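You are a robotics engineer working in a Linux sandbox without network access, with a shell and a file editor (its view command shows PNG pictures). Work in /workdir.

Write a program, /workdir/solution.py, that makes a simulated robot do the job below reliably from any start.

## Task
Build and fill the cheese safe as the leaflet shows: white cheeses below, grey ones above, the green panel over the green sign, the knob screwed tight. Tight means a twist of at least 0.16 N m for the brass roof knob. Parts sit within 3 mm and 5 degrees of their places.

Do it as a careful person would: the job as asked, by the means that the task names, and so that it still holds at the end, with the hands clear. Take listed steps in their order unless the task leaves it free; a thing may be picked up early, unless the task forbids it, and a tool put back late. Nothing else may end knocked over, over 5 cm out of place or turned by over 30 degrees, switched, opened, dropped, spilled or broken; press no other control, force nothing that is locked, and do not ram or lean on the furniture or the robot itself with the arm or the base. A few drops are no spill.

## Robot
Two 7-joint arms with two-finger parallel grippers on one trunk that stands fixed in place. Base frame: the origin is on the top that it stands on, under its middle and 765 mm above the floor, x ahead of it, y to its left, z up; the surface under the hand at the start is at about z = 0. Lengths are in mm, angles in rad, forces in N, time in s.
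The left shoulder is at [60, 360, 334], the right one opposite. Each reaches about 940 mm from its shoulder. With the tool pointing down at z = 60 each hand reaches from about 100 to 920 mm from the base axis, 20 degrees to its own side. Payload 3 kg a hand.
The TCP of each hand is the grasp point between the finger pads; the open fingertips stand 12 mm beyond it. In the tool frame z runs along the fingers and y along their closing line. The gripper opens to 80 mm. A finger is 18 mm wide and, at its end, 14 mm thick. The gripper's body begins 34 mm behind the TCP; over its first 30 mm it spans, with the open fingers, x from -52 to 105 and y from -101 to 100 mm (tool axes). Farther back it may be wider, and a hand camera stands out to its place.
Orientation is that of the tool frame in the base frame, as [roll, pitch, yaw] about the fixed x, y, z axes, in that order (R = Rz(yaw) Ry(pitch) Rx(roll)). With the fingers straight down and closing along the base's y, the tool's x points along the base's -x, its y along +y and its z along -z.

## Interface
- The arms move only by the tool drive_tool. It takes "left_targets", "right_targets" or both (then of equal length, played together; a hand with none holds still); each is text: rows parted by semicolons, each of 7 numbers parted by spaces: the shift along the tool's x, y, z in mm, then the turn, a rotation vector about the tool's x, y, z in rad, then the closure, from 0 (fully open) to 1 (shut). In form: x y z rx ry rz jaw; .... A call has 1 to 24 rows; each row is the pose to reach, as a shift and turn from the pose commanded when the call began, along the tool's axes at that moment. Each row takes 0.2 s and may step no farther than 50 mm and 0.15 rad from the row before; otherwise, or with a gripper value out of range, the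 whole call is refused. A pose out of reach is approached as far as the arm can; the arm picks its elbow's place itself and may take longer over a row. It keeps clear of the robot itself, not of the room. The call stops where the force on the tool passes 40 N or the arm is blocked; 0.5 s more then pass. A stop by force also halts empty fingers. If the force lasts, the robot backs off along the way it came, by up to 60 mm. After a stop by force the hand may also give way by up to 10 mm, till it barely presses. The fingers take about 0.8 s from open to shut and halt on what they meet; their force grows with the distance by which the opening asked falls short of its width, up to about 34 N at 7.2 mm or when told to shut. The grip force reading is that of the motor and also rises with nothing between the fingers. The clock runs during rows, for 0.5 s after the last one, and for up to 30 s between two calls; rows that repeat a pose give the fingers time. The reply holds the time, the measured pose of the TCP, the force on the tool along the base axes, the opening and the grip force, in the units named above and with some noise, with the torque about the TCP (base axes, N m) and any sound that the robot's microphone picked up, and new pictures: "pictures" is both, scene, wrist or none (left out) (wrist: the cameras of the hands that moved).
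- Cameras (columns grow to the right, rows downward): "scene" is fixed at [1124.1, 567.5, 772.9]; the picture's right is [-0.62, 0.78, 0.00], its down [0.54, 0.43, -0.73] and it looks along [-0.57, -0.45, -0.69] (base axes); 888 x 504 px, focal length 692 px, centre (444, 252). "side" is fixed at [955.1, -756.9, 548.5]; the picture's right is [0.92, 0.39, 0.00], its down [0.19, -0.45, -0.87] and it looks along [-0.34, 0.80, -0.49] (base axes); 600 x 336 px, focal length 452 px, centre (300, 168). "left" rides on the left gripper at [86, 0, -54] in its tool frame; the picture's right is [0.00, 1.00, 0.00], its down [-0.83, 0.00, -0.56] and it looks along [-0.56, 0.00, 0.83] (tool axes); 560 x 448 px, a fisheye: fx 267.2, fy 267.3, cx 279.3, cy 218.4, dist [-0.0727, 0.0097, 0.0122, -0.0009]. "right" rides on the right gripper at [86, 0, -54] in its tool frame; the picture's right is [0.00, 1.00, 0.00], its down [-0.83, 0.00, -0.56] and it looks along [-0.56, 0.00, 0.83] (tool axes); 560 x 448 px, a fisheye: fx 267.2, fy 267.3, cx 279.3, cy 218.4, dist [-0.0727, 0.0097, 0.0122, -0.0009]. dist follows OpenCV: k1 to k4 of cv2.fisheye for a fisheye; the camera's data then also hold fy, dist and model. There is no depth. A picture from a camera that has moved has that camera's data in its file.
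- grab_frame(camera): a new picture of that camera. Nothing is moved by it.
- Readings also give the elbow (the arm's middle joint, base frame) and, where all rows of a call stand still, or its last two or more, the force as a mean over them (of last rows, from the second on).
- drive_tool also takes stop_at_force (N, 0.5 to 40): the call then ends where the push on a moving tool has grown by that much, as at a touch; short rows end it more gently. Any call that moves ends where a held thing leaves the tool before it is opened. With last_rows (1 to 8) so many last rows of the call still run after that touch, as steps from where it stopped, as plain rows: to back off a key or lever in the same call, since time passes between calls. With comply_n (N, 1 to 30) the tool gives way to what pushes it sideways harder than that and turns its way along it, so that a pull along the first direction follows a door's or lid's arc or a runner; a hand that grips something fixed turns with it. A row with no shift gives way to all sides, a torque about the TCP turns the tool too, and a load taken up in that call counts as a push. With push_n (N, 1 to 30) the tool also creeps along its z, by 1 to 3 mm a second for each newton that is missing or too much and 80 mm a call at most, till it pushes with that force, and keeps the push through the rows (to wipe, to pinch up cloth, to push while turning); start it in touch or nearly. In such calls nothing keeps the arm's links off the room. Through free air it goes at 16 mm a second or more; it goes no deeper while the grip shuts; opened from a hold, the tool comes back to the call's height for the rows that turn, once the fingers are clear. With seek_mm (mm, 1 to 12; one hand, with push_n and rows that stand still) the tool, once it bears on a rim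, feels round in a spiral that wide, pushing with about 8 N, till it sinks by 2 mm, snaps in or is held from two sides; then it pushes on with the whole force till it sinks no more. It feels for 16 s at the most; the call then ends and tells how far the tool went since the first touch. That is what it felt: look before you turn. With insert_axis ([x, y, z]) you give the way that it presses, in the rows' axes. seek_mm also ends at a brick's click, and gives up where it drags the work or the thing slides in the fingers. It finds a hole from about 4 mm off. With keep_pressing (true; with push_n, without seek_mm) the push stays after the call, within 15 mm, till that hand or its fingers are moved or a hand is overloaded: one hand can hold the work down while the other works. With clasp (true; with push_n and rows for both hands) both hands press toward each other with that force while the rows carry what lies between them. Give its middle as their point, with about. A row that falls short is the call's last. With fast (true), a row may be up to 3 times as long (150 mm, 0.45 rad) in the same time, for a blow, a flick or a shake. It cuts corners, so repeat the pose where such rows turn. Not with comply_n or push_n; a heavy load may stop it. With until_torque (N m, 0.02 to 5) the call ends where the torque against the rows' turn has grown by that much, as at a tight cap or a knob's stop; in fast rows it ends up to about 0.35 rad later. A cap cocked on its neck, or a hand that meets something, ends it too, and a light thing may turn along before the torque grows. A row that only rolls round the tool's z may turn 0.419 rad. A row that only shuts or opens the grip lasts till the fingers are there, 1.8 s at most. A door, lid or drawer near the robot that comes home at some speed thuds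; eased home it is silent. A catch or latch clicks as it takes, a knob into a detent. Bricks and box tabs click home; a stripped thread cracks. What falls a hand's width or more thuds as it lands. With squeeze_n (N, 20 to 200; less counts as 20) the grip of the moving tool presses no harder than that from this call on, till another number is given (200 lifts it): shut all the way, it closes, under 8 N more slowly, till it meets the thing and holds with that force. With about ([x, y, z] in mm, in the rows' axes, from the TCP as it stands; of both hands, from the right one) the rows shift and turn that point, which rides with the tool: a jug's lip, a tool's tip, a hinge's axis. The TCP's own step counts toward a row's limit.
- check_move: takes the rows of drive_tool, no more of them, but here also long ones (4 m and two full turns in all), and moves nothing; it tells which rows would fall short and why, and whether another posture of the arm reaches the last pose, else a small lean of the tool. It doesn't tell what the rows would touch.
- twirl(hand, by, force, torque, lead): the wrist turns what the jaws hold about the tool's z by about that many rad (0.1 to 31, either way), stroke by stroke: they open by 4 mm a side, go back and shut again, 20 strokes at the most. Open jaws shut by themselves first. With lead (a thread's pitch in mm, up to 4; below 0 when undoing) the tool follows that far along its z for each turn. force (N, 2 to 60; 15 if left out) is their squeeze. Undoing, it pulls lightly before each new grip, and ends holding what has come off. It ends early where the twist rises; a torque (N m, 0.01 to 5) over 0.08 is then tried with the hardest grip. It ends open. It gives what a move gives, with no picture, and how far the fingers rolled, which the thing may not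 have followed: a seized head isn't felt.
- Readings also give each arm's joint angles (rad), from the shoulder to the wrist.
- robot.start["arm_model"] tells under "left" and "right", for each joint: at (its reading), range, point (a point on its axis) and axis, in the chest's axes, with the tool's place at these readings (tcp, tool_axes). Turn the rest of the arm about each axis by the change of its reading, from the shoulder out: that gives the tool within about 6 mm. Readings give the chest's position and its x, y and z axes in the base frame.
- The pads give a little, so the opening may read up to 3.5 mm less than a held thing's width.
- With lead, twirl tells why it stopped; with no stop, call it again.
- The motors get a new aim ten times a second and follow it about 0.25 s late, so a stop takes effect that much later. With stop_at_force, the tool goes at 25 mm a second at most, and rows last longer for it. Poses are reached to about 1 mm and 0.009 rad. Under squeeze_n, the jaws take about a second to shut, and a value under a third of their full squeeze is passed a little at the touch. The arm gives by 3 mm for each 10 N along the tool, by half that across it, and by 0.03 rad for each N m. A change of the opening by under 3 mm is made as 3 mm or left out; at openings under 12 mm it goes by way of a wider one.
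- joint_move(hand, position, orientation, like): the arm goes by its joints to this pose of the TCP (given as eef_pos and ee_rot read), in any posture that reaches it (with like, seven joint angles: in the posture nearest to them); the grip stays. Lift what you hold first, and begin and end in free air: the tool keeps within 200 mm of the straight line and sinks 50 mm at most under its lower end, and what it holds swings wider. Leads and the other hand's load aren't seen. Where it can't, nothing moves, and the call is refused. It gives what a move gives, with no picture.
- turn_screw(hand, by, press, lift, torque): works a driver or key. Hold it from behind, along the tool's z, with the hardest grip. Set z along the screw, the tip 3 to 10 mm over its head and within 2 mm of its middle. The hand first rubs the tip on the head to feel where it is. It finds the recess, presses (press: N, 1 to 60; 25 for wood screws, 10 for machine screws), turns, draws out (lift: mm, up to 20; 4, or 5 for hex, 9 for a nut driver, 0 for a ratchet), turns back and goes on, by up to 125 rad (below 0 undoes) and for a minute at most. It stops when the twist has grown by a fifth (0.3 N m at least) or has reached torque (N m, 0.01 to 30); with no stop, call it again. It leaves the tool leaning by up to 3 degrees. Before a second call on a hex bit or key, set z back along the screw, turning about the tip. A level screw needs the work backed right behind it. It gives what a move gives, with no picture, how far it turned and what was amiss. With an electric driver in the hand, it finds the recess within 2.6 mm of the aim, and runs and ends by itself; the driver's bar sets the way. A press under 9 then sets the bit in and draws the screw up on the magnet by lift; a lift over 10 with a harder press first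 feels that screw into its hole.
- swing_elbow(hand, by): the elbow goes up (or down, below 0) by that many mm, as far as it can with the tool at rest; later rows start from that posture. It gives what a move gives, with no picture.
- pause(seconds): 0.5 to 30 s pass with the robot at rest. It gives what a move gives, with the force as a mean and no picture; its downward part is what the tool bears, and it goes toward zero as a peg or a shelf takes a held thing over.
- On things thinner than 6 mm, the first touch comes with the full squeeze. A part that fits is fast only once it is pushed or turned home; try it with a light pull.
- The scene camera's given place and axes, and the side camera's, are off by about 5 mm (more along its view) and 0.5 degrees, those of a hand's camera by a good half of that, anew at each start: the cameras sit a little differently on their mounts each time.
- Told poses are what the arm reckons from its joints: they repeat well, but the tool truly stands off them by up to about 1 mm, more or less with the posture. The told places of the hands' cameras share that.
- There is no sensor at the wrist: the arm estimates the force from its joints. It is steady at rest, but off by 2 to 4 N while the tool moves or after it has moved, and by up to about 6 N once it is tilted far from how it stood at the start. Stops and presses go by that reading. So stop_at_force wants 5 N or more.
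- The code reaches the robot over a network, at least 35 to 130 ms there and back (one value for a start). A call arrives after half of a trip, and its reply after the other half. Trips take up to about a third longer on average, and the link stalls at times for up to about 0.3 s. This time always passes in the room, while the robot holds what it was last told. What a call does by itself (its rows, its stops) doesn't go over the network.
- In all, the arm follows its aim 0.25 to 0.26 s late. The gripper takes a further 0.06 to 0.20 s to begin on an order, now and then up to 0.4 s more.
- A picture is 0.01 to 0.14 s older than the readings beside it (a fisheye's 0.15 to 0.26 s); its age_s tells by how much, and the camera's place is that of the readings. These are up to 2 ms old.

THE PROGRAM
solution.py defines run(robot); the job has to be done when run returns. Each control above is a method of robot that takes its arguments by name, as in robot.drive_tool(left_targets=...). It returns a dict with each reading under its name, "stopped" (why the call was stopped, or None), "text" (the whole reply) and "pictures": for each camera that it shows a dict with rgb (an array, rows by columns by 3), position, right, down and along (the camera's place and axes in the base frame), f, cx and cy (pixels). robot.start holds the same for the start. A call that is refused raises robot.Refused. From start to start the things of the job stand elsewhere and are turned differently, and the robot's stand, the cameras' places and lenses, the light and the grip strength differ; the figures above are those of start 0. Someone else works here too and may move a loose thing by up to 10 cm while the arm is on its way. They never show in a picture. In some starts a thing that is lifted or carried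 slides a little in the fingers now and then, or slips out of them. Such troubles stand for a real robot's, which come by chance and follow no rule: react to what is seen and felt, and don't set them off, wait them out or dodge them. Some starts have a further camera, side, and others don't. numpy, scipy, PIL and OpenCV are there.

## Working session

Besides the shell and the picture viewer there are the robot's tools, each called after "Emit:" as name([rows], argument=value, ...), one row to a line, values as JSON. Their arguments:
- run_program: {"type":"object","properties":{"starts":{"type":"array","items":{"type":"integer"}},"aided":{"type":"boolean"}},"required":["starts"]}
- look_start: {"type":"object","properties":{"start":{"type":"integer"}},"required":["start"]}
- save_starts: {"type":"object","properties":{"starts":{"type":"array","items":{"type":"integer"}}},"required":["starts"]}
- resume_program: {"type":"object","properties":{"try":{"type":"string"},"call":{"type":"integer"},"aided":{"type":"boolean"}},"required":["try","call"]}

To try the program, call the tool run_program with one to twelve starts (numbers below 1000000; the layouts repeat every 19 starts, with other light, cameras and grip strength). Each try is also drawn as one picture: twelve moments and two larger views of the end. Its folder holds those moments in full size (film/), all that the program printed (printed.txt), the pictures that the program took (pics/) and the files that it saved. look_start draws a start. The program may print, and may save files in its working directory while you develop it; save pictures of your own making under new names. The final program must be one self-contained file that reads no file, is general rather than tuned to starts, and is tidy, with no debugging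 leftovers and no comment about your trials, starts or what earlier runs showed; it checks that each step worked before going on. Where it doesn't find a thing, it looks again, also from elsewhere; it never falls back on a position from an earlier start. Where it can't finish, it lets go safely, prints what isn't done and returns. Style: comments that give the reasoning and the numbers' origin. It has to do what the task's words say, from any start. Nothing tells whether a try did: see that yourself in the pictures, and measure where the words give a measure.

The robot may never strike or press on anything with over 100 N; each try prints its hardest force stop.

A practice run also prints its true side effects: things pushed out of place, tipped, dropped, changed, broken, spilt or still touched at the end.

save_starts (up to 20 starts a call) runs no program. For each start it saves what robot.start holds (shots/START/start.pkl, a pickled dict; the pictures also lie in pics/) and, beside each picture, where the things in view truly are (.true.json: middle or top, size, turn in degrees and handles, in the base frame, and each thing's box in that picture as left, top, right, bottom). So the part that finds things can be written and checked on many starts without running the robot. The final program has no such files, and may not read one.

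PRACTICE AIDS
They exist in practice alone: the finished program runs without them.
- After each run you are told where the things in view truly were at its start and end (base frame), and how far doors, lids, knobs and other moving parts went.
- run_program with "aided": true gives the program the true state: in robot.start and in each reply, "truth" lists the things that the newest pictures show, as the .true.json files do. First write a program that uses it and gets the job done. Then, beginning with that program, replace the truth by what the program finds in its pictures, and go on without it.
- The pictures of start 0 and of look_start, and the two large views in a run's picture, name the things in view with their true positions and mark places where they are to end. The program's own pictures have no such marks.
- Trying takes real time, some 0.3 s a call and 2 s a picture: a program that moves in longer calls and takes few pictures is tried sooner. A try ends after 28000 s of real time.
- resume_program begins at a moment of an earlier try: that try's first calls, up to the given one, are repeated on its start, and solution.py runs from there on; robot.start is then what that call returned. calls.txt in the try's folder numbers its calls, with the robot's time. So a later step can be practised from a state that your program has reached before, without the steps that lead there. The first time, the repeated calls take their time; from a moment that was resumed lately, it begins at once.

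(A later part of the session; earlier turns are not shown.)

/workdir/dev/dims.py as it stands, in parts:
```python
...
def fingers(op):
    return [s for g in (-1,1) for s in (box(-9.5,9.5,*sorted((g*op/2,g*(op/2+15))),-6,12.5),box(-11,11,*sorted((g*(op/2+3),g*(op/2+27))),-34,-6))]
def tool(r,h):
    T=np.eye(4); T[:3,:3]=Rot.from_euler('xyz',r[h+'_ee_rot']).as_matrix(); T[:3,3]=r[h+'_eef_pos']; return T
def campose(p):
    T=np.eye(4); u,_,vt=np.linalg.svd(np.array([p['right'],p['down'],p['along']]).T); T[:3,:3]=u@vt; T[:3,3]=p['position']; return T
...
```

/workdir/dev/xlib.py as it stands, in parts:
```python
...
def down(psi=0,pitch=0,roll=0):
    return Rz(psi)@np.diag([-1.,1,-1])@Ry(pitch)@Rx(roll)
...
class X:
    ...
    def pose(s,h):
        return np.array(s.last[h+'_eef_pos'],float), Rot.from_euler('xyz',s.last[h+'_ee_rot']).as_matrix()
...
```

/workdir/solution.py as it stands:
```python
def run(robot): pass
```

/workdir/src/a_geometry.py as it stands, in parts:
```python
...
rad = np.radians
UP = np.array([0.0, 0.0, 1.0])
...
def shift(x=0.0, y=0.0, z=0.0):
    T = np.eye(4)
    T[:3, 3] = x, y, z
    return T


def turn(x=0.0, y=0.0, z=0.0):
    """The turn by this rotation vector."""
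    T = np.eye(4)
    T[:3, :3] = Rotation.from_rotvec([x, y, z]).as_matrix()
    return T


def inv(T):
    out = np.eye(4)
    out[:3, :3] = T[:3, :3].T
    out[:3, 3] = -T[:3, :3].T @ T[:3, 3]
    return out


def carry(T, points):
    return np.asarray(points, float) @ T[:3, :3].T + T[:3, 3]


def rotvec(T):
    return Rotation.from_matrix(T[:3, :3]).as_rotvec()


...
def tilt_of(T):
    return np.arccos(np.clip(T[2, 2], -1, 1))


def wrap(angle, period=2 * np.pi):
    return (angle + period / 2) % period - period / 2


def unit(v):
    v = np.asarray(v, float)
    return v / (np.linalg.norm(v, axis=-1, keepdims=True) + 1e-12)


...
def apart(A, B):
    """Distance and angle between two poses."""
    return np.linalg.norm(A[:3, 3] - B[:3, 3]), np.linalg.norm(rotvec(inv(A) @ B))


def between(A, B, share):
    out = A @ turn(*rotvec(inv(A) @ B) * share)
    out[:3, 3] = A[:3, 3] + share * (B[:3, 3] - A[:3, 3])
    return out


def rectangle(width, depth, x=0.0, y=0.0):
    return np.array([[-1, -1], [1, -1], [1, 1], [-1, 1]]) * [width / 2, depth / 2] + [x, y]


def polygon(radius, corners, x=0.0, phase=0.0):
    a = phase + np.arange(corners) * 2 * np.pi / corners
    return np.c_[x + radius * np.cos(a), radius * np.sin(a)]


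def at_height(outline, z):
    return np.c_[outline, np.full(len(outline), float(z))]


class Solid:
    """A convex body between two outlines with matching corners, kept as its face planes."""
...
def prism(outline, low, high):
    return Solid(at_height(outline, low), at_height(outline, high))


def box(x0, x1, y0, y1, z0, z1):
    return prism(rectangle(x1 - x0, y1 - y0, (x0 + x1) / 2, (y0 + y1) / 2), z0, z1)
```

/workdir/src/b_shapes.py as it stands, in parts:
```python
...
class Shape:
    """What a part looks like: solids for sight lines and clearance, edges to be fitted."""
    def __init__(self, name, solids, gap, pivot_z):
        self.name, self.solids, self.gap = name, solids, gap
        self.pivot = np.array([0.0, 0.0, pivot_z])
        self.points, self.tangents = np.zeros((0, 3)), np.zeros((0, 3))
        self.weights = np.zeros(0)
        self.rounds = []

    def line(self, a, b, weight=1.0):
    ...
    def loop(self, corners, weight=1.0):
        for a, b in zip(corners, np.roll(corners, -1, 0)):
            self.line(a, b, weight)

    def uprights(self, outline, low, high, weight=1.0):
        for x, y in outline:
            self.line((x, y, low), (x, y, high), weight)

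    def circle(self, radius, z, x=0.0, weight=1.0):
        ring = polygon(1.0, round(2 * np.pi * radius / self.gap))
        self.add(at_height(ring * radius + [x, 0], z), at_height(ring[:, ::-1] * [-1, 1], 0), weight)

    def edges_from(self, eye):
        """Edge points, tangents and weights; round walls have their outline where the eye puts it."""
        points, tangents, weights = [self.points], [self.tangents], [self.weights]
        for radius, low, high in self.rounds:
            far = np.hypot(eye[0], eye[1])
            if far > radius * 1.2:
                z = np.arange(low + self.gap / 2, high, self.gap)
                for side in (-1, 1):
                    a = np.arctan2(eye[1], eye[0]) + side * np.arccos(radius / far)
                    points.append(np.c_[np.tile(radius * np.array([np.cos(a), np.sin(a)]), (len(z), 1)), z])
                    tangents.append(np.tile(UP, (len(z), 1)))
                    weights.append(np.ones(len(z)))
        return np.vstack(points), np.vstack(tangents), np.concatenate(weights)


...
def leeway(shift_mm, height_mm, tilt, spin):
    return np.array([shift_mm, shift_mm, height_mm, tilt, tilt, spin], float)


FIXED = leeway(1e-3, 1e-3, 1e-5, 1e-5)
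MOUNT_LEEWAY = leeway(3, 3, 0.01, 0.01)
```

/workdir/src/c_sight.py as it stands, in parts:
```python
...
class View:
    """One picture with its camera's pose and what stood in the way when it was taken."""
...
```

View /workdir/tmp/m.png

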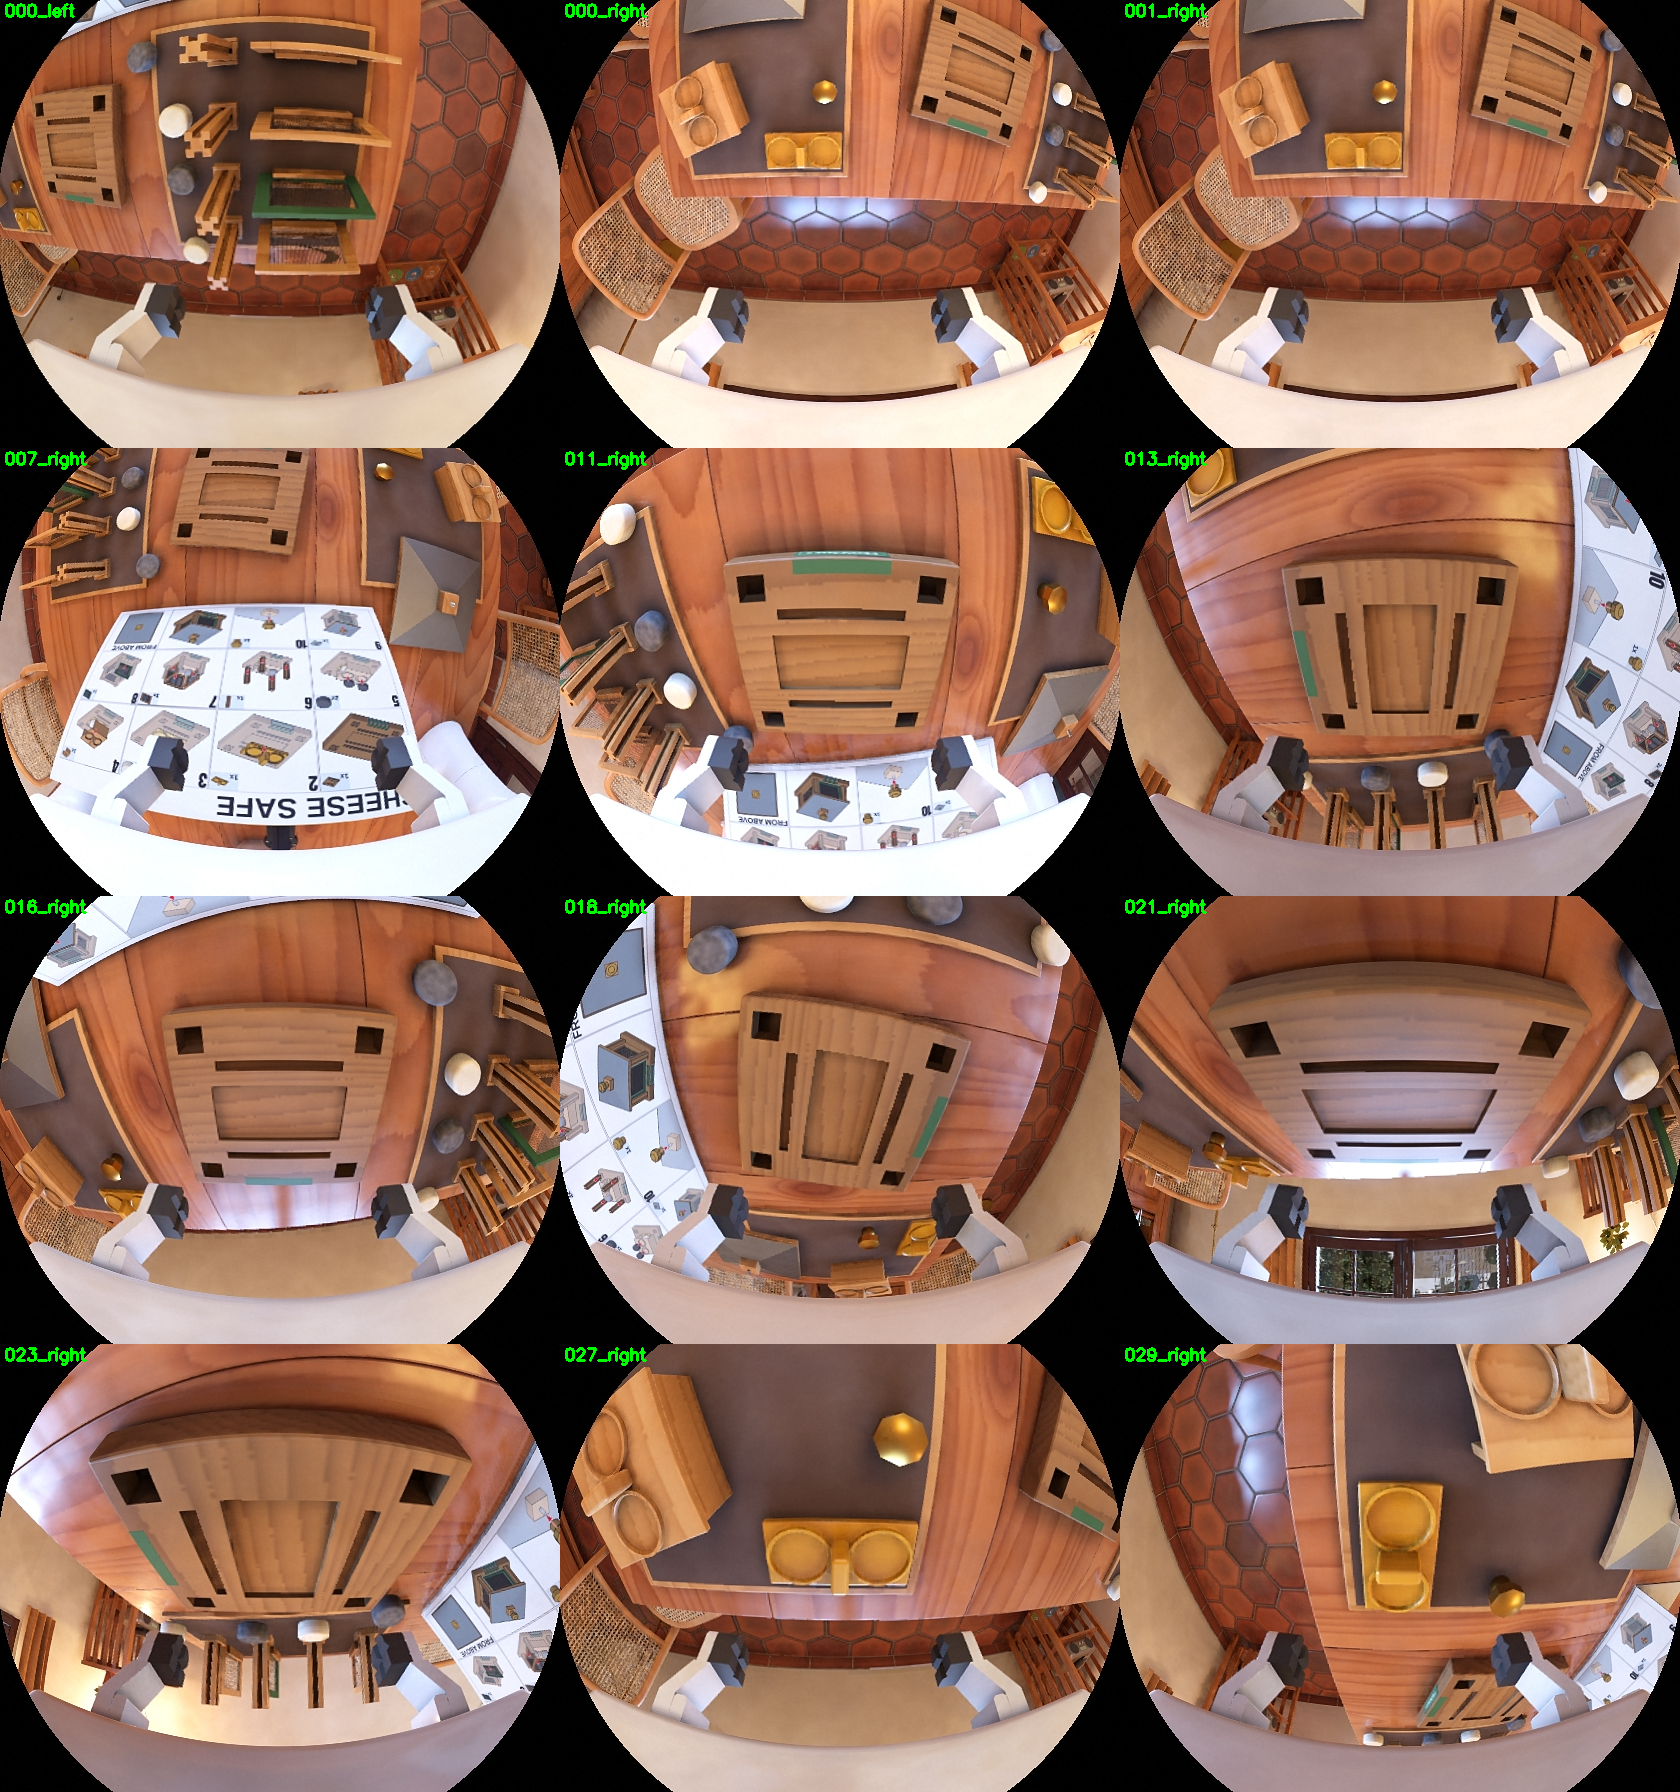

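```bash
cd /workdir; cat > /tmp/q.py <<'E'
import sys; sys.path.insert(0,'/workdir/dev')
from dims import *
import json,glob
for n in list(range(14))+[15,16,17,18]:
    s=pickle.load(open(f'shots/{n}/start.pkl','rb'))
    if n==0:
        print(list(s.keys())); print(s['arm_model']['left']); print(s['text'][:200]); print({k:v for k,v in s['pictures']['left'].items() if k!='rgb'})
    T=json.load(open(f'shots/{n}/pics/000_scene.true.json'))['things']
    b=[t for t in T if 'base' in t['name']][0]
    M=[inv(tool(s,h))@campose(s['pictures'][h]) for h in('left','right')]
    P=sorted([t['centre'][:2] for t in T if 'post' in t['name']])
    print(n,b['centre'],b['yaw'],b['foot_top_z'],'|',M[0][:3,3],M[1][:3,3],'%.3f'%np.arcsin(-M[0][0,2]),'f %.0f'%s['pictures']['left']['f'],np.array(s['left_eef_pos']),np.array(s['right_eef_pos']),P[0],P[-1],s['chest position'])
E
python /tmp/q.py
```

```text
['stopped', 'text', 'clock', 'left_eef_pos', 'left_ee_rot', 'left_wrist_force', 'left_wrist_torque', 'left_opening', 'left_finger_force', 'left_joint angles', 'left_elbow', 'right_eef_pos', 'right_ee_rot', 'right_wrist_force', 'right_wrist_torque', 'right_opening', 'right_finger_force', 'right_joint angles', 'right_elbow', 'chest position', 'chest axes', 'pictures', 'arm_model']
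{'at': [-0.0391, -0.08796, 0.01606, 2.36213, 0.00175, 0.86708, -0.02513], 'range': [[-2.86234, 2.86234], [-1.72788, 1.72788], [-2.86234, 2.86234], [0.10472, 3.03687], [-2.86234, 2.86234], [-0.57596, 3.12414], [-3.64774, 2.07694]], 'point': [[60.0, 360.0, 0.0], [60.0, 360.0, 0.0], [32.2, 358.9, 314.8], [114.4, 360.8, 322.1], [460.5, 369.0, 136.7], [460.5, 369.0, 136.7], [548.6, 371.2, 29.7]], 'axis': [[0.0, 0.0, -1.0], [-0.039, 0.9992, 0.0], [0.0879, 0.0034, -0.9961], [-0.0231, 0.9997, 0.0014], [-0.7625, -0.0185, 0.6467], [-0.0242, 0.9997, 0.0001], [-0.0006, -0.0001, 1.0]], 'slides': [False, False, False, False, False, False, False], 'tcp': [548.6, 371.2, -70.3], 'tool_axes': [[-1.0, 0.0009, -0.0006], [0.0009, 1.0, 0.0001], [0.0006, 0.0001, -1.0]]}
clock: 0.0
left_eef_pos: [548.5, 371.2, 263.7]
left_ee_rot: [3.141, 0.0, 3.14]
left_wrist_force: [0.0, 0.0, 0.0]
left_wrist_torque: [0.0, 0.0, 0.0]
left_opening: 80.1
left_finger_force: 0.0
left_joint
{'position': array([463.4, 371.5, 318.6]), 'right': array([0., 1., 0.]), 'down': array([ 0.83, -0.  ,  0.56]), 'along': array([ 0.56,  0.  , -0.83]), 'f': 267.2, 'cx': 279.3, 'cy': 218.4, 'fy': 267.3, 'dist': array([-0.07,  0.01,  0.01, -0.  ]), 'model': 'fisheye', 'age_s': 0.256}
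0 [538.0, 58.0, 14.0] 81.0 [0.0, 28.0] | [ 85.1   0.2 -54.9] [ 87.2   -0.17 -54.8 ] 0.598 f 267 [548.5 371.2 263.7] [ 631.4 -145.1  323.6] [445.0, 310.0] [685.0, 304.0] [0.1, -0.0, 334.1]
1 [492.0, 5.0, 14.0] 86.0 [0.0, 28.0] | [ 87.     0.12 -55.3 ] [ 85.1    0.12 -54.8 ] 0.597 f 267 [514.1 361.1 278.8] [549.2 -89.2 293.6] [455.0, 302.0] [695.0, 310.0] [0.0, 0.1, 334.1]
2 [517.0, 66.0, 14.0] 95.0 [0.0, 28.0] | [ 85.4    0.41 -55.2 ] [ 86.9   -0.68 -54.7 ] 0.598 f 267 [532.  415.6 304.7] [ 652.3 -103.   294. ] [445.0, 310.0] [685.0, 304.0] [-0.1, -0.1, 334.1]
3 [497.0, -5.0, 14.0] 94.0 [0.0, 28.0] | [ 85.31  -0.3  -55.33] [ 87.51   0.43 -54.33] 0.598 f 267 [487.  462.2 269.6] [553.6 -85.2 347.4] [395.0, 309.0] [635.0, 304.0] [-0.1, 0.3, 334.0]
4 [641.0, 9.0, 14.0] 87.0 [0.0, 28.0] | [ 86.11  -1.29 -55.03] [ 86.7    1.06 -54.8 ] 0.598 f 267 [412.4 440.8 353.6] [541.8 -26.7 263.7] [445.0, 310.0] [685.0, 304.0] [0.0, 0.1, 333.9]
5 [539.0, 35.0, 14.0] 67.0 [0.0, 28.0] | [ 86.6   -0.47 -54.9 ] [ 85.7    0.78 -54.4 ] 0.598 f 267 [424.1 295.9 321.5] [605.  -16.1 256.7] [399.0, 303.0] [639.0, 305.0] [0.0, 0.1, 333.8]
6 [526.0, -6.0, 14.0] 82.0 [0.0, 28.0] | [ 85.8  -0.7 -55.3] [ 86.8    0.66 -55.  ] 0.596 f 267 [505.1 300.6 244.4] [ 628.8 -109.3  301.4] [398.0, 266.0] [637.0, 250.0] [-0.0, 0.1, 333.9]
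7 [539.0, -11.0, 14.0] 87.0 [0.0, 28.0] | [ 85.4    0.02 -55.  ] [ 87.1   -0.67 -54.5 ] 0.597 f 267 [553.5 378.7 255.8] [557.9 -47.8 348.4] [439.0, 311.0] [678.0, 302.0] [-0.1, 0.1, 333.9]
8 [538.0, 50.0, 14.0] 95.0 [0.0, 28.0] | [ 86.2   -0.77 -55.  ] [ 86.71   0.62 -54.73] 0.597 f 267 [534.7 406.2 275.9] [621.7 -74.8 258.2] [445.0, 310.0] [685.0, 304.0] [-0.1, -0.1, 334.2]
9 [517.0, -12.0, 14.0] 87.0 [0.0, 28.0] | [ 86.84   0.48 -54.89] [ 85.29   0.27 -54.57] 0.596 f 267 [515.2 382.7 303.8] [555.7 -80.3 351.3] [395.0, 310.0] [635.0, 304.0] [0.0, 0.1, 333.8]
10 [501.0, 11.0, 14.0] 79.0 [0.0, 28.0] | [ 86.11   0.83 -54.93] [ 86.    -0.77 -54.7 ] 0.598 f 267 [504.8 442.9 245. ] [559.2 -98.6 270. ] [445.0, 310.0] [685.0, 304.0] [-0.1, -0.1, 334.1]
11 [553.0, 27.0, 14.0] 81.0 [0.0, 28.0] | [ 86.59   0.92 -55.17] [ 85.41  -0.68 -54.53] 0.596 f 267 [512.2 435.3 289. ] [ 670.7 -136.4  253.6] [445.0, 309.0] [685.0, 304.0] [0.2, -0.1, 334.2]
12 [506.0, 34.0, 14.0] 75.0 [0.0, 28.0] | [ 85.6   -0.69 -55.3 ] [ 87.     0.63 -54.7 ] 0.597 f 267 [507.3 396.5 289.3] [549.9  -5.5 265.6] [445.0, 309.0] [685.0, 304.0] [0.0, -0.1, 334.1]
13 [587.0, 67.0, 14.0] 75.0 [0.0, 28.0] | [ 87.1   -0.58 -55.2 ] [ 85.2    1.02 -54.8 ] 0.597 f 267 [515.3 430.9 305.4] [629.8 -14.9 294.2] [445.0, 309.0] [685.0, 304.0] [-0.0, 0.0, 334.1]
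15 [494.0, 70.0, 14.0] 99.0 [0.0, 28.0] | [ 86.4    0.42 -54.7 ] [ 85.6   -0.72 -54.9 ] 0.597 f 267 [457. 380. 298.] [485.    9.6 350.8] [445.0, 310.0] [685.0, 304.0] [-0.1, -0.1, 334.1]
16 [592.0, 46.0, 14.0] 108.0 [0.0, 28.0] | [ 86.69  -0.02 -55.27] [ 85.2    0.48 -54.7 ] 0.597 f 267 [494.6 454.8 251.6] [ 533.6 -100.2  316.7] [445.0, 310.0] [685.0, 304.0] [0.1, 0.1, 334.0]
17 [531.0, 28.0, 14.0] 114.0 [0.0, 28.0] | [ 85.4    0.19 -54.7 ] [ 86.8   -0.17 -54.9 ] 0.597 f 267 [545.8 391.6 288. ] [636.7 -37.6 243.8] [445.0, 309.0] [685.0, 304.0] [0.1, -0.1, 333.8]
18 [519.0, 52.0, 14.0] 104.0 [0.0, 28.0] | [ 85.3   -0.09 -55.2 ] [ 87.3    0.08 -54.9 ] 0.598 f 267 [524.9 371.6 284.4] [533.5 -99.9 262.6] [445.0, 310.0] [685.0, 304.0] [-0.2, -0.1, 334.1]
```

```bash
cd /workdir; cat >> src/a_geometry.py <<'E'
def hand_down(yaw=0.0, pitch=0.0):
    """Fingers down. At yaw 0 the camera is on the robot's side; pitch makes it look steeper."""
    return turn(z=yaw) @ np.diag([-1.0, 1.0, -1.0, 1.0]) @ turn(y=pitch)


E
python - <<'E'
p='/workdir/src/b_shapes.py'
s=open(p).read()
s=s.replace('''        self.rounds = []
''','''        self.rounds, self.grasps, self.twins = [], [], [np.eye(4)]
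''')
s=s.replace('''    def edges_from(self, eye):''','''    def alike(self, turns, over=False):
        """It looks the same after so many equal turns about its z, and perhaps upside down."""
        self.twins = [turn(z=2 * np.pi * k / turns) for k in range(turns)]
        if over:
            self.twins += [T @ shift(*self.pivot) @ turn(x=np.pi) @ shift(*-self.pivot) for T in self.twins]

    def grasp(self, z, yaw, width, pitches, cost=0.0, x=0.0):
        for pitch in pitches:
            self.grasps.append((shift(x, 0, z) @ hand_down(yaw, rad(pitch)), width, cost))

    def edges_from(self, eye):''')
s=s[:s.index('FIXED = leeway')]
s+='''FIXED = leeway(1e-3, 1e-3, 1e-5, 1e-5)
MOUNT_LEEWAY = leeway(3, 3, 0.01, 0.01)

# The kit's sizes were measured in the hand cameras' pictures. Every part has its origin in
# the middle of its underside. The base's x runs along its slots; its green sign is at -y.
BASE_TOP, TRAY_TOP = 28.0, 8.0
POST_PLACE, POST_HEIGHT, SOCKET_DEPTH = 70.0, 115.0, 21.0
RING_PLACE, DISH_PLATE, SHELF_PLATE = 30.0, 6.0, 50.0
RECESS_DEPTH, SLOT_DEPTH, LIP_DEPTH = 6.0, 8.0, 5.0
PANEL_HEIGHT, BLOCK_TOP, STUD_TOP = 94.0, 42.0, 55.0


def make_base():
    # The solid ends just under the top, so that what lies flush with the top counts as seen.
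    s = Shape("base", [box(-92, 92, -92, 92, 0, BASE_TOP - 0.5)], 4.0, BASE_TOP)
    s.solids[0].offsets[-1] += 0.5
    s.loop(at_height(rectangle(183.5, 183.5), BASE_TOP), 0.6)
    s.uprights(rectangle(184, 184), 2, BASE_TOP, 0.3)
    for x, y in rectangle(2 * POST_PLACE, 2 * POST_PLACE):
        s.loop(at_height(rectangle(22.4, 22.4, x, y), BASE_TOP), 1.5)
    for y in (-47, 47):
        s.loop(at_height(rectangle(101.2, 9, 0, y), BASE_TOP))
    s.loop(at_height(rectangle(113.3, 57.2), BASE_TOP), 0.6)
    s.alike(2)
    return s


def add_rings_and_tab(s, plate, tab_top):
    for x in (-RING_PLACE, RING_PLACE):
        s.solids.append(prism(polygon(24.5, 12, x), plate, plate + 4))
        s.circle(24.5, plate + 4, x, 0.5)
        s.circle(22.0, plate + 4, x, 0.5)
    s.solids.append(box(-6, 6, -15, 15, plate, tab_top - 1.5))
    s.loop(at_height(rectangle(11.6, 29), tab_top - 2), 0.5)
    s.uprights(rectangle(12, 30), plate + 4, tab_top - 4, 0.5)
    s.alike(2)
    # The fingertips, 12 mm beyond the TCP, stay 4 mm over the rings.
    s.grasp(plate + 20.5, np.pi / 2, 12, (0, -15, 15))
    s.grasp(plate + 20.5, 0, 30, (0, -15, 15), cost=3)


def make_dish():
    s = Shape("dish", [box(-56, 56, -28, 28, 0, DISH_PLATE)], 3.0, DISH_PLATE)
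    s.loop(at_height(rectangle(112, 56), DISH_PLATE))
    s.loop(at_height(rectangle(112, 56), 0), 0.5)
    add_rings_and_tab(s, DISH_PLATE, 36)
    return s


def make_shelf():
    s = Shape("shelf", [box(-55, 55, -51, 51, 45, SHELF_PLATE)], 3.5, 40)
    s.loop(at_height(rectangle(110, 102), SHELF_PLATE))
    for y in (-47, 47):
        s.solids.append(box(-50, 50, y - 4, y + 4, 0, 45))
        s.loop(at_height(rectangle(100, 8, 0, y), 0))
        s.uprights(rectangle(100, 8, 0, y), 0, 45)
    for x in (-55, 55):
        s.line((x, -51, 45), (x, 51, 45), 0.5)
    add_rings_and_tab(s, SHELF_PLATE, 79)
    return s


def make_cheese():
    s = Shape("cheese", [prism(polygon(19.9, 16), 0.5, 21.5)], 3.0, 11)
    # Its rims are rounded off by about 2 mm, which puts its outline there.
    s.circle(20.1, 19.75)
    s.circle(20.1, 2.3)
    s.rounds.append((20.0, 3, 19))
    s.alike(24, over=True)
    s.grasp(19.5, 0, 40, (0, -15, 15, -30, 30))
    return s


def make_post():
    arm = np.array([[11, -11], [11, -3.6], [6, -3.6], [6, 3.6], [11, 3.6]])
    outline = np.vstack([arm @ turn(z=k * np.pi / 2)[:2, :2].T for k in range(4)])
    s = Shape("post", [box(-6, 6, -6, 6, 0, POST_HEIGHT)], 2.5, POST_HEIGHT / 2)
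    s.solids += [prism(rectangle(7.4, 7.4, x, y), 0, POST_HEIGHT) for x, y in rectangle(14.6, 14.6)]
    s.loop(at_height(outline, POST_HEIGHT), 2)
    s.loop(at_height(outline, 0), 2)
    s.uprights(outline[np.abs(outline).max(1) > 10], 0, POST_HEIGHT, 0.6)
    s.alike(4, over=True)
    s.grasp(POST_HEIGHT - 17, 0, 22, (0, -15, 15, -30, 30))
    return s


def make_panel():
    s = Shape("panel", [box(-63.5, 63.5, -3, 3, z, z + 13) for z in (0, 81)], 3.0, PANEL_HEIGHT / 2)
    s.solids += [box(x, x + 16.25, -3, 3, 13, 81) for x in (-63.5, 47.25)]
    s.solids.append(box(-48, 48, -0.5, 0.5, 13, 81))
    s.loop(at_height(rectangle(127, 6), PANEL_HEIGHT))
    s.loop(at_height(rectangle(127, 6), 0))
    s.uprights(rectangle(127, 6), 0, PANEL_HEIGHT)
    for y in (-3, 3):
        s.loop(np.array([[x, y, z] for x, z in rectangle(94.5, 68, 0, 47)]), 0.4)
    s.alike(2, over=True)
    s.grasp(PANEL_HEIGHT - 6.5, 0, 6, (0, -15, 15))
    return s


def make_roof():
    eave, ridge, block = rectangle(178, 178), rectangle(39.4, 39.4), rectangle(33.6, 33.6)
    s = Shape("roof", [prism(eave, 0, 10.8), Solid(at_height(eave, 10.8), at_height(ridge, 25.7)),
                       prism(block, 25.7, BLOCK_TOP), prism(polygon(3, 8), BLOCK_TOP, STUD_TOP)], 3.5, 20)
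    s.loop(at_height(eave, 10.8))
    s.loop(at_height(eave, 0), 0.5)
    s.uprights(eave, 0, 10.8)
    for a, b in zip(at_height(eave, 10.8), at_height(ridge, 25.7)):
        s.line(a, b, 0.3)
    s.loop(at_height(block, BLOCK_TOP - 0.3), 1.5)
    s.loop(at_height(block, 25.7))
    s.uprights(block, 25.7, BLOCK_TOP)
    s.alike(4)
    s.grasp(BLOCK_TOP - 1, 0, 33.6, (0,))
    return s


def make_knob():
    head = polygon(14.85 / np.cos(np.pi / 8), 8, phase=np.pi / 8)
    s = Shape("knob", [prism(head, 16.4, 26.5), prism(polygon(9.8, 12), 0, 16.4)], 2.0, 20)
    s.loop(at_height(head, 26.5))
    s.loop(at_height(head, 16.4), 0.7)
    s.circle(9.8, 0)
    s.rounds.append((9.8, 0, 16))
    s.alike(8)
    s.grasp(23, 0, 29.7, (0,))
    return s


def make_rack():
    """The tray that holds posts and panels; its origin is in the middle of the row of posts."""
    s = Shape("rack", [box(-164.4, 164.4, -94.2, 174.2, 0, TRAY_TOP - 0.5)], 5.0, TRAY_TOP)
    s.loop(at_height(rectangle(313.6, 253.3, 0, 40), TRAY_TOP))
    for x in (-120, -40, 40, 120):
        for outline, top in ((rectangle(33.3, 33.3, x), 20), (rectangle(19.8, 89.5, x, 104), 24)):
            s.solids.append(prism(outline, TRAY_TOP, top))
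            s.loop(at_height(outline, top))
    return s


def make_leaflet():
    """The card, 430 by 301, leaning back toward -x, and the prop behind it."""
    lean = turn(y=-0.558)
    card = [carry(lean, at_height(rectangle(6, 430, -3), z)) for z in (0, 301)]
    s = Shape("leaflet", [Solid(*card), box(-170, -20, -40, 40, 0, 30)], 8.0, 0)
    s.loop(carry(lean, [[0, -215, 0], [0, 215, 0], [0, 215, 301], [0, -215, 301]]))
    return s


BASE, DISH, SHELF, CHEESE, POST = make_base(), make_dish(), make_shelf(), make_cheese(), make_post()
PANEL, ROOF, KNOB, RACK, LEAFLET = make_panel(), make_roof(), make_knob(), make_rack(), make_leaflet()

# The hand in the tool's axes, from its data sheet and from pictures by the other hand:
# body, the box on its back, camera and camera arm.
HAND = [box(-18, 18, -101, 101, -50, -34), box(-31, 31, -101, 101, -112, -50),
        box(-52, -25, -18, 18, -90, -48), box(74, 110, -22, 22, -82, -44), box(28, 86, -16, 16, -98, -64)]
FINGER = [box(-9.5, 9.5, 0, 15, -6, 12.5), box(-11, 11, 2, 27, -34, -6)]


def finger_poses(opening):
    return [turn(z=a) @ shift(y=opening / 2) for a in (0, np.pi)]


'''
s=s.replace("    s.solids[0].offsets[-1] += 0.5\n","")
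open(p,'w').write(s)
E
cat > src/e_arm.py <<'E'
# ---------------------------------------------------------------- the arms

class Trouble(Exception):
    """A step went otherwise than planned."""


class Arm:
    """One arm: its readings, the pose last commanded, and the ways to move it."""

    FLANGE, WRIST = 210.0, 88.0     # from the TCP back to the last link, and across to the wrist

    def __init__(self, robot, name):
        self.robot, self.name = robot, name
        start = robot.start
        model = start["arm_model"][name]
        self.shoulder = start["chest position"] + np.array(model["point"][1]) @ np.array(start["chest axes"])
        self.side = np.sign(self.shoulder[1])
        self.roll_range = np.array(model["range"][6])
        self.note(start)
        self.aim, self.jaw = self.pose, max(0.0, 1 - self.opening / 80)
        self.mount = inv(self.pose) @ camera_pose(start["pictures"][name])
        self.held, self.in_hand = None, None
        self.bias = np.zeros(3)

    def note(self, reply):
        self.pose = shift(*reply[self.name + "_eef_pos"])
        self.pose[:3, :3] = Rotation.from_euler("xyz", reply[self.name + "_ee_rot"]).as_matrix()
        self.opening = reply[self.name + "_opening"]
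        self.force = np.array(reply[self.name + "_wrist_force"], float)
        self.reply = reply
        if getattr(self, "held", None):
            self.held.pose = self.pose @ self.in_hand

    def outward(self, T):
        """The way from the shoulder to the hand, square to the fingers."""
        out = T[:3, 3] - self.shoulder
        return unit(out - T[:3, 2] * (out @ T[:3, 2]))

    def wrist(self, T):
        return T[:3, 3] - self.FLANGE * T[:3, 2] - self.WRIST * self.outward(T)

    def roll(self, T):
        """The last joint's angle at this pose; it is 0 with the camera toward the shoulder."""
        back, middle = -self.outward(T), self.roll_range.mean()
        return middle + wrap(np.arctan2(np.cross(back, T[:3, 0]) @ T[:3, 2], back @ T[:3, 0]) - middle)

    def strain(self, T):
        """0 for an easy pose, 1 at the end of the arm's reach or of its last joint's range."""
        # Upper arm and forearm stretch to 715 mm and fold to 200 mm.
        stretch = np.linalg.norm(self.wrist(T) - self.shoulder)
        spare = np.abs(self.roll(T) - self.roll_range).min() - 0.1 - 0.5 * tilt_of(T @ turn(x=np.pi))
        return max(0.0, (stretch - 640) / 68, (300 - stretch) / 70, 1 - spare / 0.4)

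    def legs(self, A, B):
        """Poses from A to B that turn the way round which the last joint allows."""
        first, last = self.roll(A), self.roll(B)
        count = int(abs(last - first) / 1.2) + 1
        poses = [A]
        for share in np.arange(1, count) / count:
            axis = unit((1 - share) * A[:3, 2] + share * B[:3, 2])
            T = shift(*((1 - share) * A[:3, 3] + share * B[:3, 3]))
            T[:3, 2] = axis
            back = -self.outward(T)
            T[:3, 0], T[:3, 1] = back, np.cross(axis, back)
            poses.append(T @ turn(z=(1 - share) * first + share * last))
        return poses + [B]

    def line(self, A, B, step=45.0, swing=0.13):
        """Poses on the way from A to B, at most step mm and swing rad apart."""
        poses, legs = [], self.legs(A, B)
        for P, Q in zip(legs, legs[1:]):
            far, angle = apart(P, Q)
            count = int(max(far / step, angle / swing)) + 1
            poses += [between(P, Q, (k + 1) / count) for k in range(count)]
        return poses

    def drive(self, poses, **options):
        """One call. Returns why it stopped, or None."""
        back = inv(self.aim)
        rows = [np.r_[(back @ T)[:3, 3], rotvec(back @ T), self.jaw] for T in poses]
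        text = "; ".join(" ".join("%.4f" % value for value in row) for row in rows)
        reply = self.robot.drive_tool(**{self.name + "_targets": text}, **options)
        self.note(reply)
        far, angle = apart(self.pose, poses[-1])
        # After a stop, or a call that steers by itself, the robot's aim is where the tool is.
        lost = reply["stopped"] or "push_n" in options or "comply_n" in options or far > 4 or angle > 0.03
        self.aim = self.pose if lost else poses[-1]
        return reply["stopped"]

    def follow(self, poses, **options):
        """Any number of poses, in calls that each turn by less than half a turn."""
        for k in range(0, len(poses), 22):
            stopped = self.drive(poses[k:k + 22], **options)
            if stopped:
                return stopped
        return None

    def move(self, *goals, step=45.0):
        """Through free air; each goal is repeated, so that no corner is cut."""
        poses = []
        for A, B in zip((self.aim,) + goals, goals):
            poses += self.line(A, B, step) + [B]
        stopped = self.follow(poses)
        far, angle = apart(self.pose, goals[-1])
        if stopped or far > 6 or angle > 0.05:
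            raise Trouble("the %s arm did not arrive (%s)" % (self.name, stopped or "out of reach"))

    def feel(self, goal, force, step=5.0):
        """Go slowly toward the goal; True if a touch ended it."""
        return bool(self.follow(self.line(self.aim, goal, step), stop_at_force=force))

    def grip(self, opening, **options):
        self.jaw = float(np.clip(1 - opening / 80, 0, 1))
        return self.drive([self.aim], **options)

    def settle(self, goal, tip, within):
        """Bring the point tip (tool axes) to where the goal puts it, sideways within so many mm.

        The joints stick: a step under 1 mm does nothing. So the tool backs off and creeps in
        again, each time aiming beside the goal by what it missed the time before.
        """
        bias = np.zeros(3)
        for _ in range(6):
            aim = shift(*bias) @ goal
            away = unit(self.shoulder * [1, 1, 0] - goal[:3, 3] * [1, 1, 0])
            away = 4 * (away + np.cross(UP, away) + 1.4 * UP)
            creep = [shift(*away * share) @ aim for share in (1, 0.6, 0.3, 0.15, 0, 0)]
            if self.follow(self.line(self.aim, creep[0], 20) + creep):
                raise Trouble("the %s hand met something" % self.name)
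            miss = carry(goal, tip) - carry(self.pose, tip)
            if np.hypot(*miss[:2]) < within:
                break
            bias += 0.7 * miss

    def look(self):
        reply = self.robot.grab_frame(camera=self.name)
        self.note(reply)
        view = View(reply["pictures"][self.name], self.name, self.pose @ self.mount)
        view.tool = self.pose
        view.blockers = [(HAND[:2], self.pose)] + [(FINGER, self.pose @ T) for T in finger_poses(self.opening)]
        return view


def camera_pose(picture):
    T = shift(*picture["position"])
    T[:3, :3] = Rotation.from_matrix(np.array([picture[k] for k in ("right", "down", "along")]).T).as_matrix()
    return T


E
cat > dev/build.py <<'E'
"""build.py [tail files...]: src/*.py (+ dev tails) -> solution.py"""
import sys,glob
s=''.join(open(f).read() for f in sorted(glob.glob('/workdir/src/*.py')))
for t in sys.argv[1:]: s+=open('/workdir/dev/'+t).read()+'\n'
open('/workdir/solution.py','w').write(s.rstrip()+'\n')
compile(s,'solution.py','exec'); print(len(s.splitlines()),'lines')
E
cat > dev/guard.py <<'E'
import pickle, time, os
np.set_printoptions(precision=2, suppress=True, linewidth=170)
class Budget(BaseException): pass
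class Guard:
    """dev only: call budget + log"""
    def __init__(s,robot,limit): s._r=robot; s._n=0; s._limit=limit; s.start=robot.start; s.Refused=robot.Refused; s.shots=[]; s.t0=time.time(); s.last=robot.start
    def __getattr__(s,k):
        f=getattr(s._r,k)
        def g(**kw):
            s._n+=1
            if s._n>s._limit: raise Budget()
            r=f(**kw); s.last=r
            if k=='grab_frame': s.shots.append(dict(n=s._n,cam=kw['camera'],pic=r['pictures'][kw['camera']],read={a:b for a,b in r.items() if a!='pictures'}))
            return r
        return g
E
cat > dev/t_survey.py <<'E'
def run(robot):
    g=Guard(robot,60)
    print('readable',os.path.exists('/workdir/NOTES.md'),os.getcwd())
    L,R=Arm(g,'left'),Arm(g,'right')
    def camat(arm,p,yaw,pitch):
        T=hand_down(rad(yaw),rad(pitch)); T[:3,3]=np.array(p)-T[:3,:3]@arm.mount[:3,3]; return T
    def up(arm): 
        if arm.aim[2,3]<290: arm.move(shift(z=290-arm.aim[2,3])@arm.aim)
    up(L); up(R)
    for arm,poses in ((R,[((620,-30,380),0,24),((400,-20,400),0,24),((580,-280,370),0,24),((380,-280,370),0,24)]),
                      (L,[((580,320,380),0,24),((370,340,380),0,24),((520,180,380),90,20)])):
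        for p,yaw,pitch in poses:
            arm.move(camat(arm,p,yaw,pitch)); arm.look()
            print(arm.name,arm.pose[:3,3],'roll %.2f j7 %.2f strain %.2f'%(arm.roll(arm.pose),arm.reply[arm.name+'_joint angles'][6],arm.strain(arm.pose)))
    print(g.check_move(left_targets='0 0 0 0 0 1 0; -500 0 0 0 0 2 0; -500 0 0 0 0 4 0')['text'][:700])
    pickle.dump(dict(shots=g.shots,start={k:v for k,v in robot.start.items()}),open('shots.pkl','wb'))
    print('real',time.time()-g.t0)
E
python dev/build.py guard.py t_survey.py
```

```text
746 lines
```

Emit:
run_program(starts=[19,20], aided=true)

```text
start 19: the program crashed; ended at 2 s after 2 calls; force stops 0; side effects: none; picture: runs/006_start19/film.png
truly, at the start (base frame, mm): cheese safe base middle [538.0, 58.0, 14.0], turned 81.0 degrees; goat cheese dish middle [674.0, -198.0, 26.0], turned 89.0 degrees; cheese safe shelf middle [590.0, -337.0, 48.0], turned 15.0 degrees; white goat cheese middle [727.0, 245.0, 19.0], turned -154.0 degrees; white goat cheese middle [524.0, 248.0, 19.0], turned 89.0 degrees; ash goat cheese middle [604.0, 246.0, 19.0], turned 89.0 degrees; ash goat cheese middle [433.0, 206.0, 17.0], turned -44.0 degrees; grooved corner post middle [685.0, 304.0, 66.0], turned 89.0 degrees; grooved corner post middle [605.0, 306.0, 66.0], turned 89.0 degrees; grooved corner post middle [525.0, 308.0, 66.0], turned 89.0 degrees; grooved corner post middle [445.0, 310.0, 66.0], turned 89.0 degrees; plain gauze panel middle [447.0, 413.0, 55.0], turned 89.0 degrees; plain gauze panel middle [527.0, 412.0, 55.0], turned 89.0 degrees; plain gauze panel middle [687.0, 408.0, 55.0], turned 89.0 degrees; green gauze panel middle [607.0, 410.0, 55.0], turned 89.0 degrees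; cheese safe roof middle [380.0, -273.0, 35.0], turned -4.0 degrees
truly, at the end (base frame, mm): cheese safe base middle [538.0, 58.0, 14.0], turned 81.0 degrees; goat cheese dish middle [674.0, -198.0, 26.0], turned 89.0 degrees; cheese safe shelf middle [590.0, -337.0, 48.0], turned 15.0 degrees; white goat cheese middle [727.0, 245.0, 19.0], turned -154.0 degrees; white goat cheese middle [524.0, 248.0, 19.0], turned 89.0 degrees; ash goat cheese middle [604.0, 246.0, 19.0], turned 89.0 degrees; ash goat cheese middle [433.0, 206.0, 17.0], turned -44.0 degrees; grooved corner post middle [685.0, 304.0, 66.0], turned 89.0 degrees; grooved corner post middle [605.0, 306.0, 66.0], turned 89.0 degrees; grooved corner post middle [525.0, 308.0, 66.0], turned 89.0 degrees; grooved corner post middle [445.0, 310.0, 66.0], turned 89.0 degrees; plain gauze panel middle [447.0, 413.0, 55.0], turned 89.0 degrees; plain gauze panel middle [527.0, 412.0, 55.0], turned 89.0 degrees; plain gauze panel middle [687.0, 408.0, 55.0], turned 89.0 degrees; green gauze panel middle [607.0, 410.0, 55.0], turned 89.0 degrees; cheese safe roof middle [380.0, -273.0, 35.0], turned -4.0 degrees
readable True /workdir/runs/006_start19
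Traceback (most recent call last):
  File "solution.py", line 741, in run
    arm.move(camat(arm,p,yaw,pitch)); arm.look()
                                      ~~~~~~~~^^
  File "solution.py", line 700, in look
    self.note(reply)
    ~~~~~~~~~^^^^^^^
  File "solution.py", line 589, in note
    self.pose = shift(*reply[self.name + "_eef_pos"])
                       ~~~~~^^^^^^^^^^^^^^^^^^^^^^^^
KeyError: 'right_eef_pos'

start 20: the program crashed; ended at 4 s after 4 calls; force stops 0; side effects: none; picture: runs/006_start20/film.png
truly, at the start (base frame, mm): cheese safe base middle [492.0, 5.0, 14.0], turned 86.0 degrees; goat cheese dish middle [674.0, -198.0, 26.0], turned 89.0 degrees; cheese safe shelf middle [653.0, -337.0, 48.0], turned 89.0 degrees; white goat cheese middle [697.0, 249.0, 19.0], turned 92.0 degrees; white goat cheese middle [537.0, 244.0, 19.0], turned 92.0 degrees; ash goat cheese middle [617.0, 247.0, 19.0], turned 92.0 degrees; ash goat cheese middle [292.0, 391.0, 11.0], turned 98.0 degrees; grooved corner post middle [695.0, 309.0, 66.0], turned 92.0 degrees; grooved corner post middle [615.0, 307.0, 66.0], turned 92.0 degrees; grooved corner post middle [535.0, 304.0, 66.0], turned 92.0 degrees; grooved corner post middle [456.0, 302.0, 66.0], turned 92.0 degrees; plain gauze panel middle [452.0, 406.0, 55.0], turned 92.0 degrees; plain gauze panel middle [532.0, 408.0, 55.0], turned 92.0 degrees; plain gauze panel middle [692.0, 413.0, 55.0], turned 92.0 degrees; green gauze panel middle [612.0, 411.0, 55.0], turned 92.0 degrees; cheese safe roof middle [471.0, -344.0, 36.0], turned 76.0 degrees
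truly, at the end (base frame, mm): cheese safe base middle [492.0, 5.0, 14.0], turned 86.0 degrees; goat cheese dish middle [674.0, -198.0, 26.0], turned 89.0 degrees; cheese safe shelf middle [653.0, -337.0, 48.0], turned 89.0 degrees; white goat cheese middle [697.0, 249.0, 19.0], turned 92.0 degrees; white goat cheese middle [537.0, 244.0, 19.0], turned 92.0 degrees; ash goat cheese middle [617.0, 247.0, 19.0], turned 92.0 degrees; ash goat cheese middle [292.0, 391.0, 11.0], turned 98.0 degrees; grooved corner post middle [695.0, 309.0, 66.0], turned 92.0 degrees; grooved corner post middle [615.0, 307.0, 66.0], turned 92.0 degrees; grooved corner post middle [535.0, 304.0, 66.0], turned 92.0 degrees; grooved corner post middle [456.0, 302.0, 66.0], turned 92.0 degrees; plain gauze panel middle [452.0, 406.0, 55.0], turned 92.0 degrees; plain gauze panel middle [532.0, 408.0, 55.0], turned 92.0 degrees; plain gauze panel middle [692.0, 413.0, 55.0], turned 92.0 degrees; green gauze panel middle [612.0, 411.0, 55.0], turned 92.0 degrees; cheese safe roof middle [471.0, -344.0, 36.0], turned 76.0 degrees
readable True /workdir/runs/006_start20
Traceback (most recent call last):
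  File "solution.py", line 741, in run
    arm.move(camat(arm,p,yaw,pitch)); arm.look()
                                      ~~~~~~~~^^
  File "solution.py", line 700, in look
    self.note(reply)
    ~~~~~~~~~^^^^^^^
  File "solution.py", line 589, in note
    self.pose = shift(*reply[self.name + "_eef_pos"])
                       ~~~~~^^^^^^^^^^^^^^^^^^^^^^^^
KeyError: 'right_eef_pos'
```

```bash
cd /workdir; python - <<'E'
p='src/e_arm.py'
s=open(p).read()
s=s.replace('''        reply = self.robot.grab_frame(camera=self.name)
        self.note(reply)
        view = View(reply["pictures"][self.name], self.name, self.pose @ self.mount)
''','''        """A picture from the hand's camera, after a row at rest: pictures lag by 0.25 s."""
        self.drive([self.aim], pictures="wrist")
        view = View(self.reply["pictures"][self.name], self.name, self.pose @ self.mount)
''')
open(p,'w').write(s)
p='dev/guard.py'
s=open(p).read()
s=s.replace('''            if k=='grab_frame': s.shots.append(dict(n=s._n,cam=kw['camera'],pic=r['pictures'][kw['camera']],read={a:b for a,b in r.items() if a!='pictures'}))
''','''            for c,p in (r.get('pictures') or {}).items(): s.shots.append(dict(n=s._n,cam=c,pic=p,read={a:b for a,b in r.items() if a!='pictures'}))
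''')
open(p,'w').write(s)
E
python dev/build.py guard.py t_survey.py
```

```text
746 lines
```

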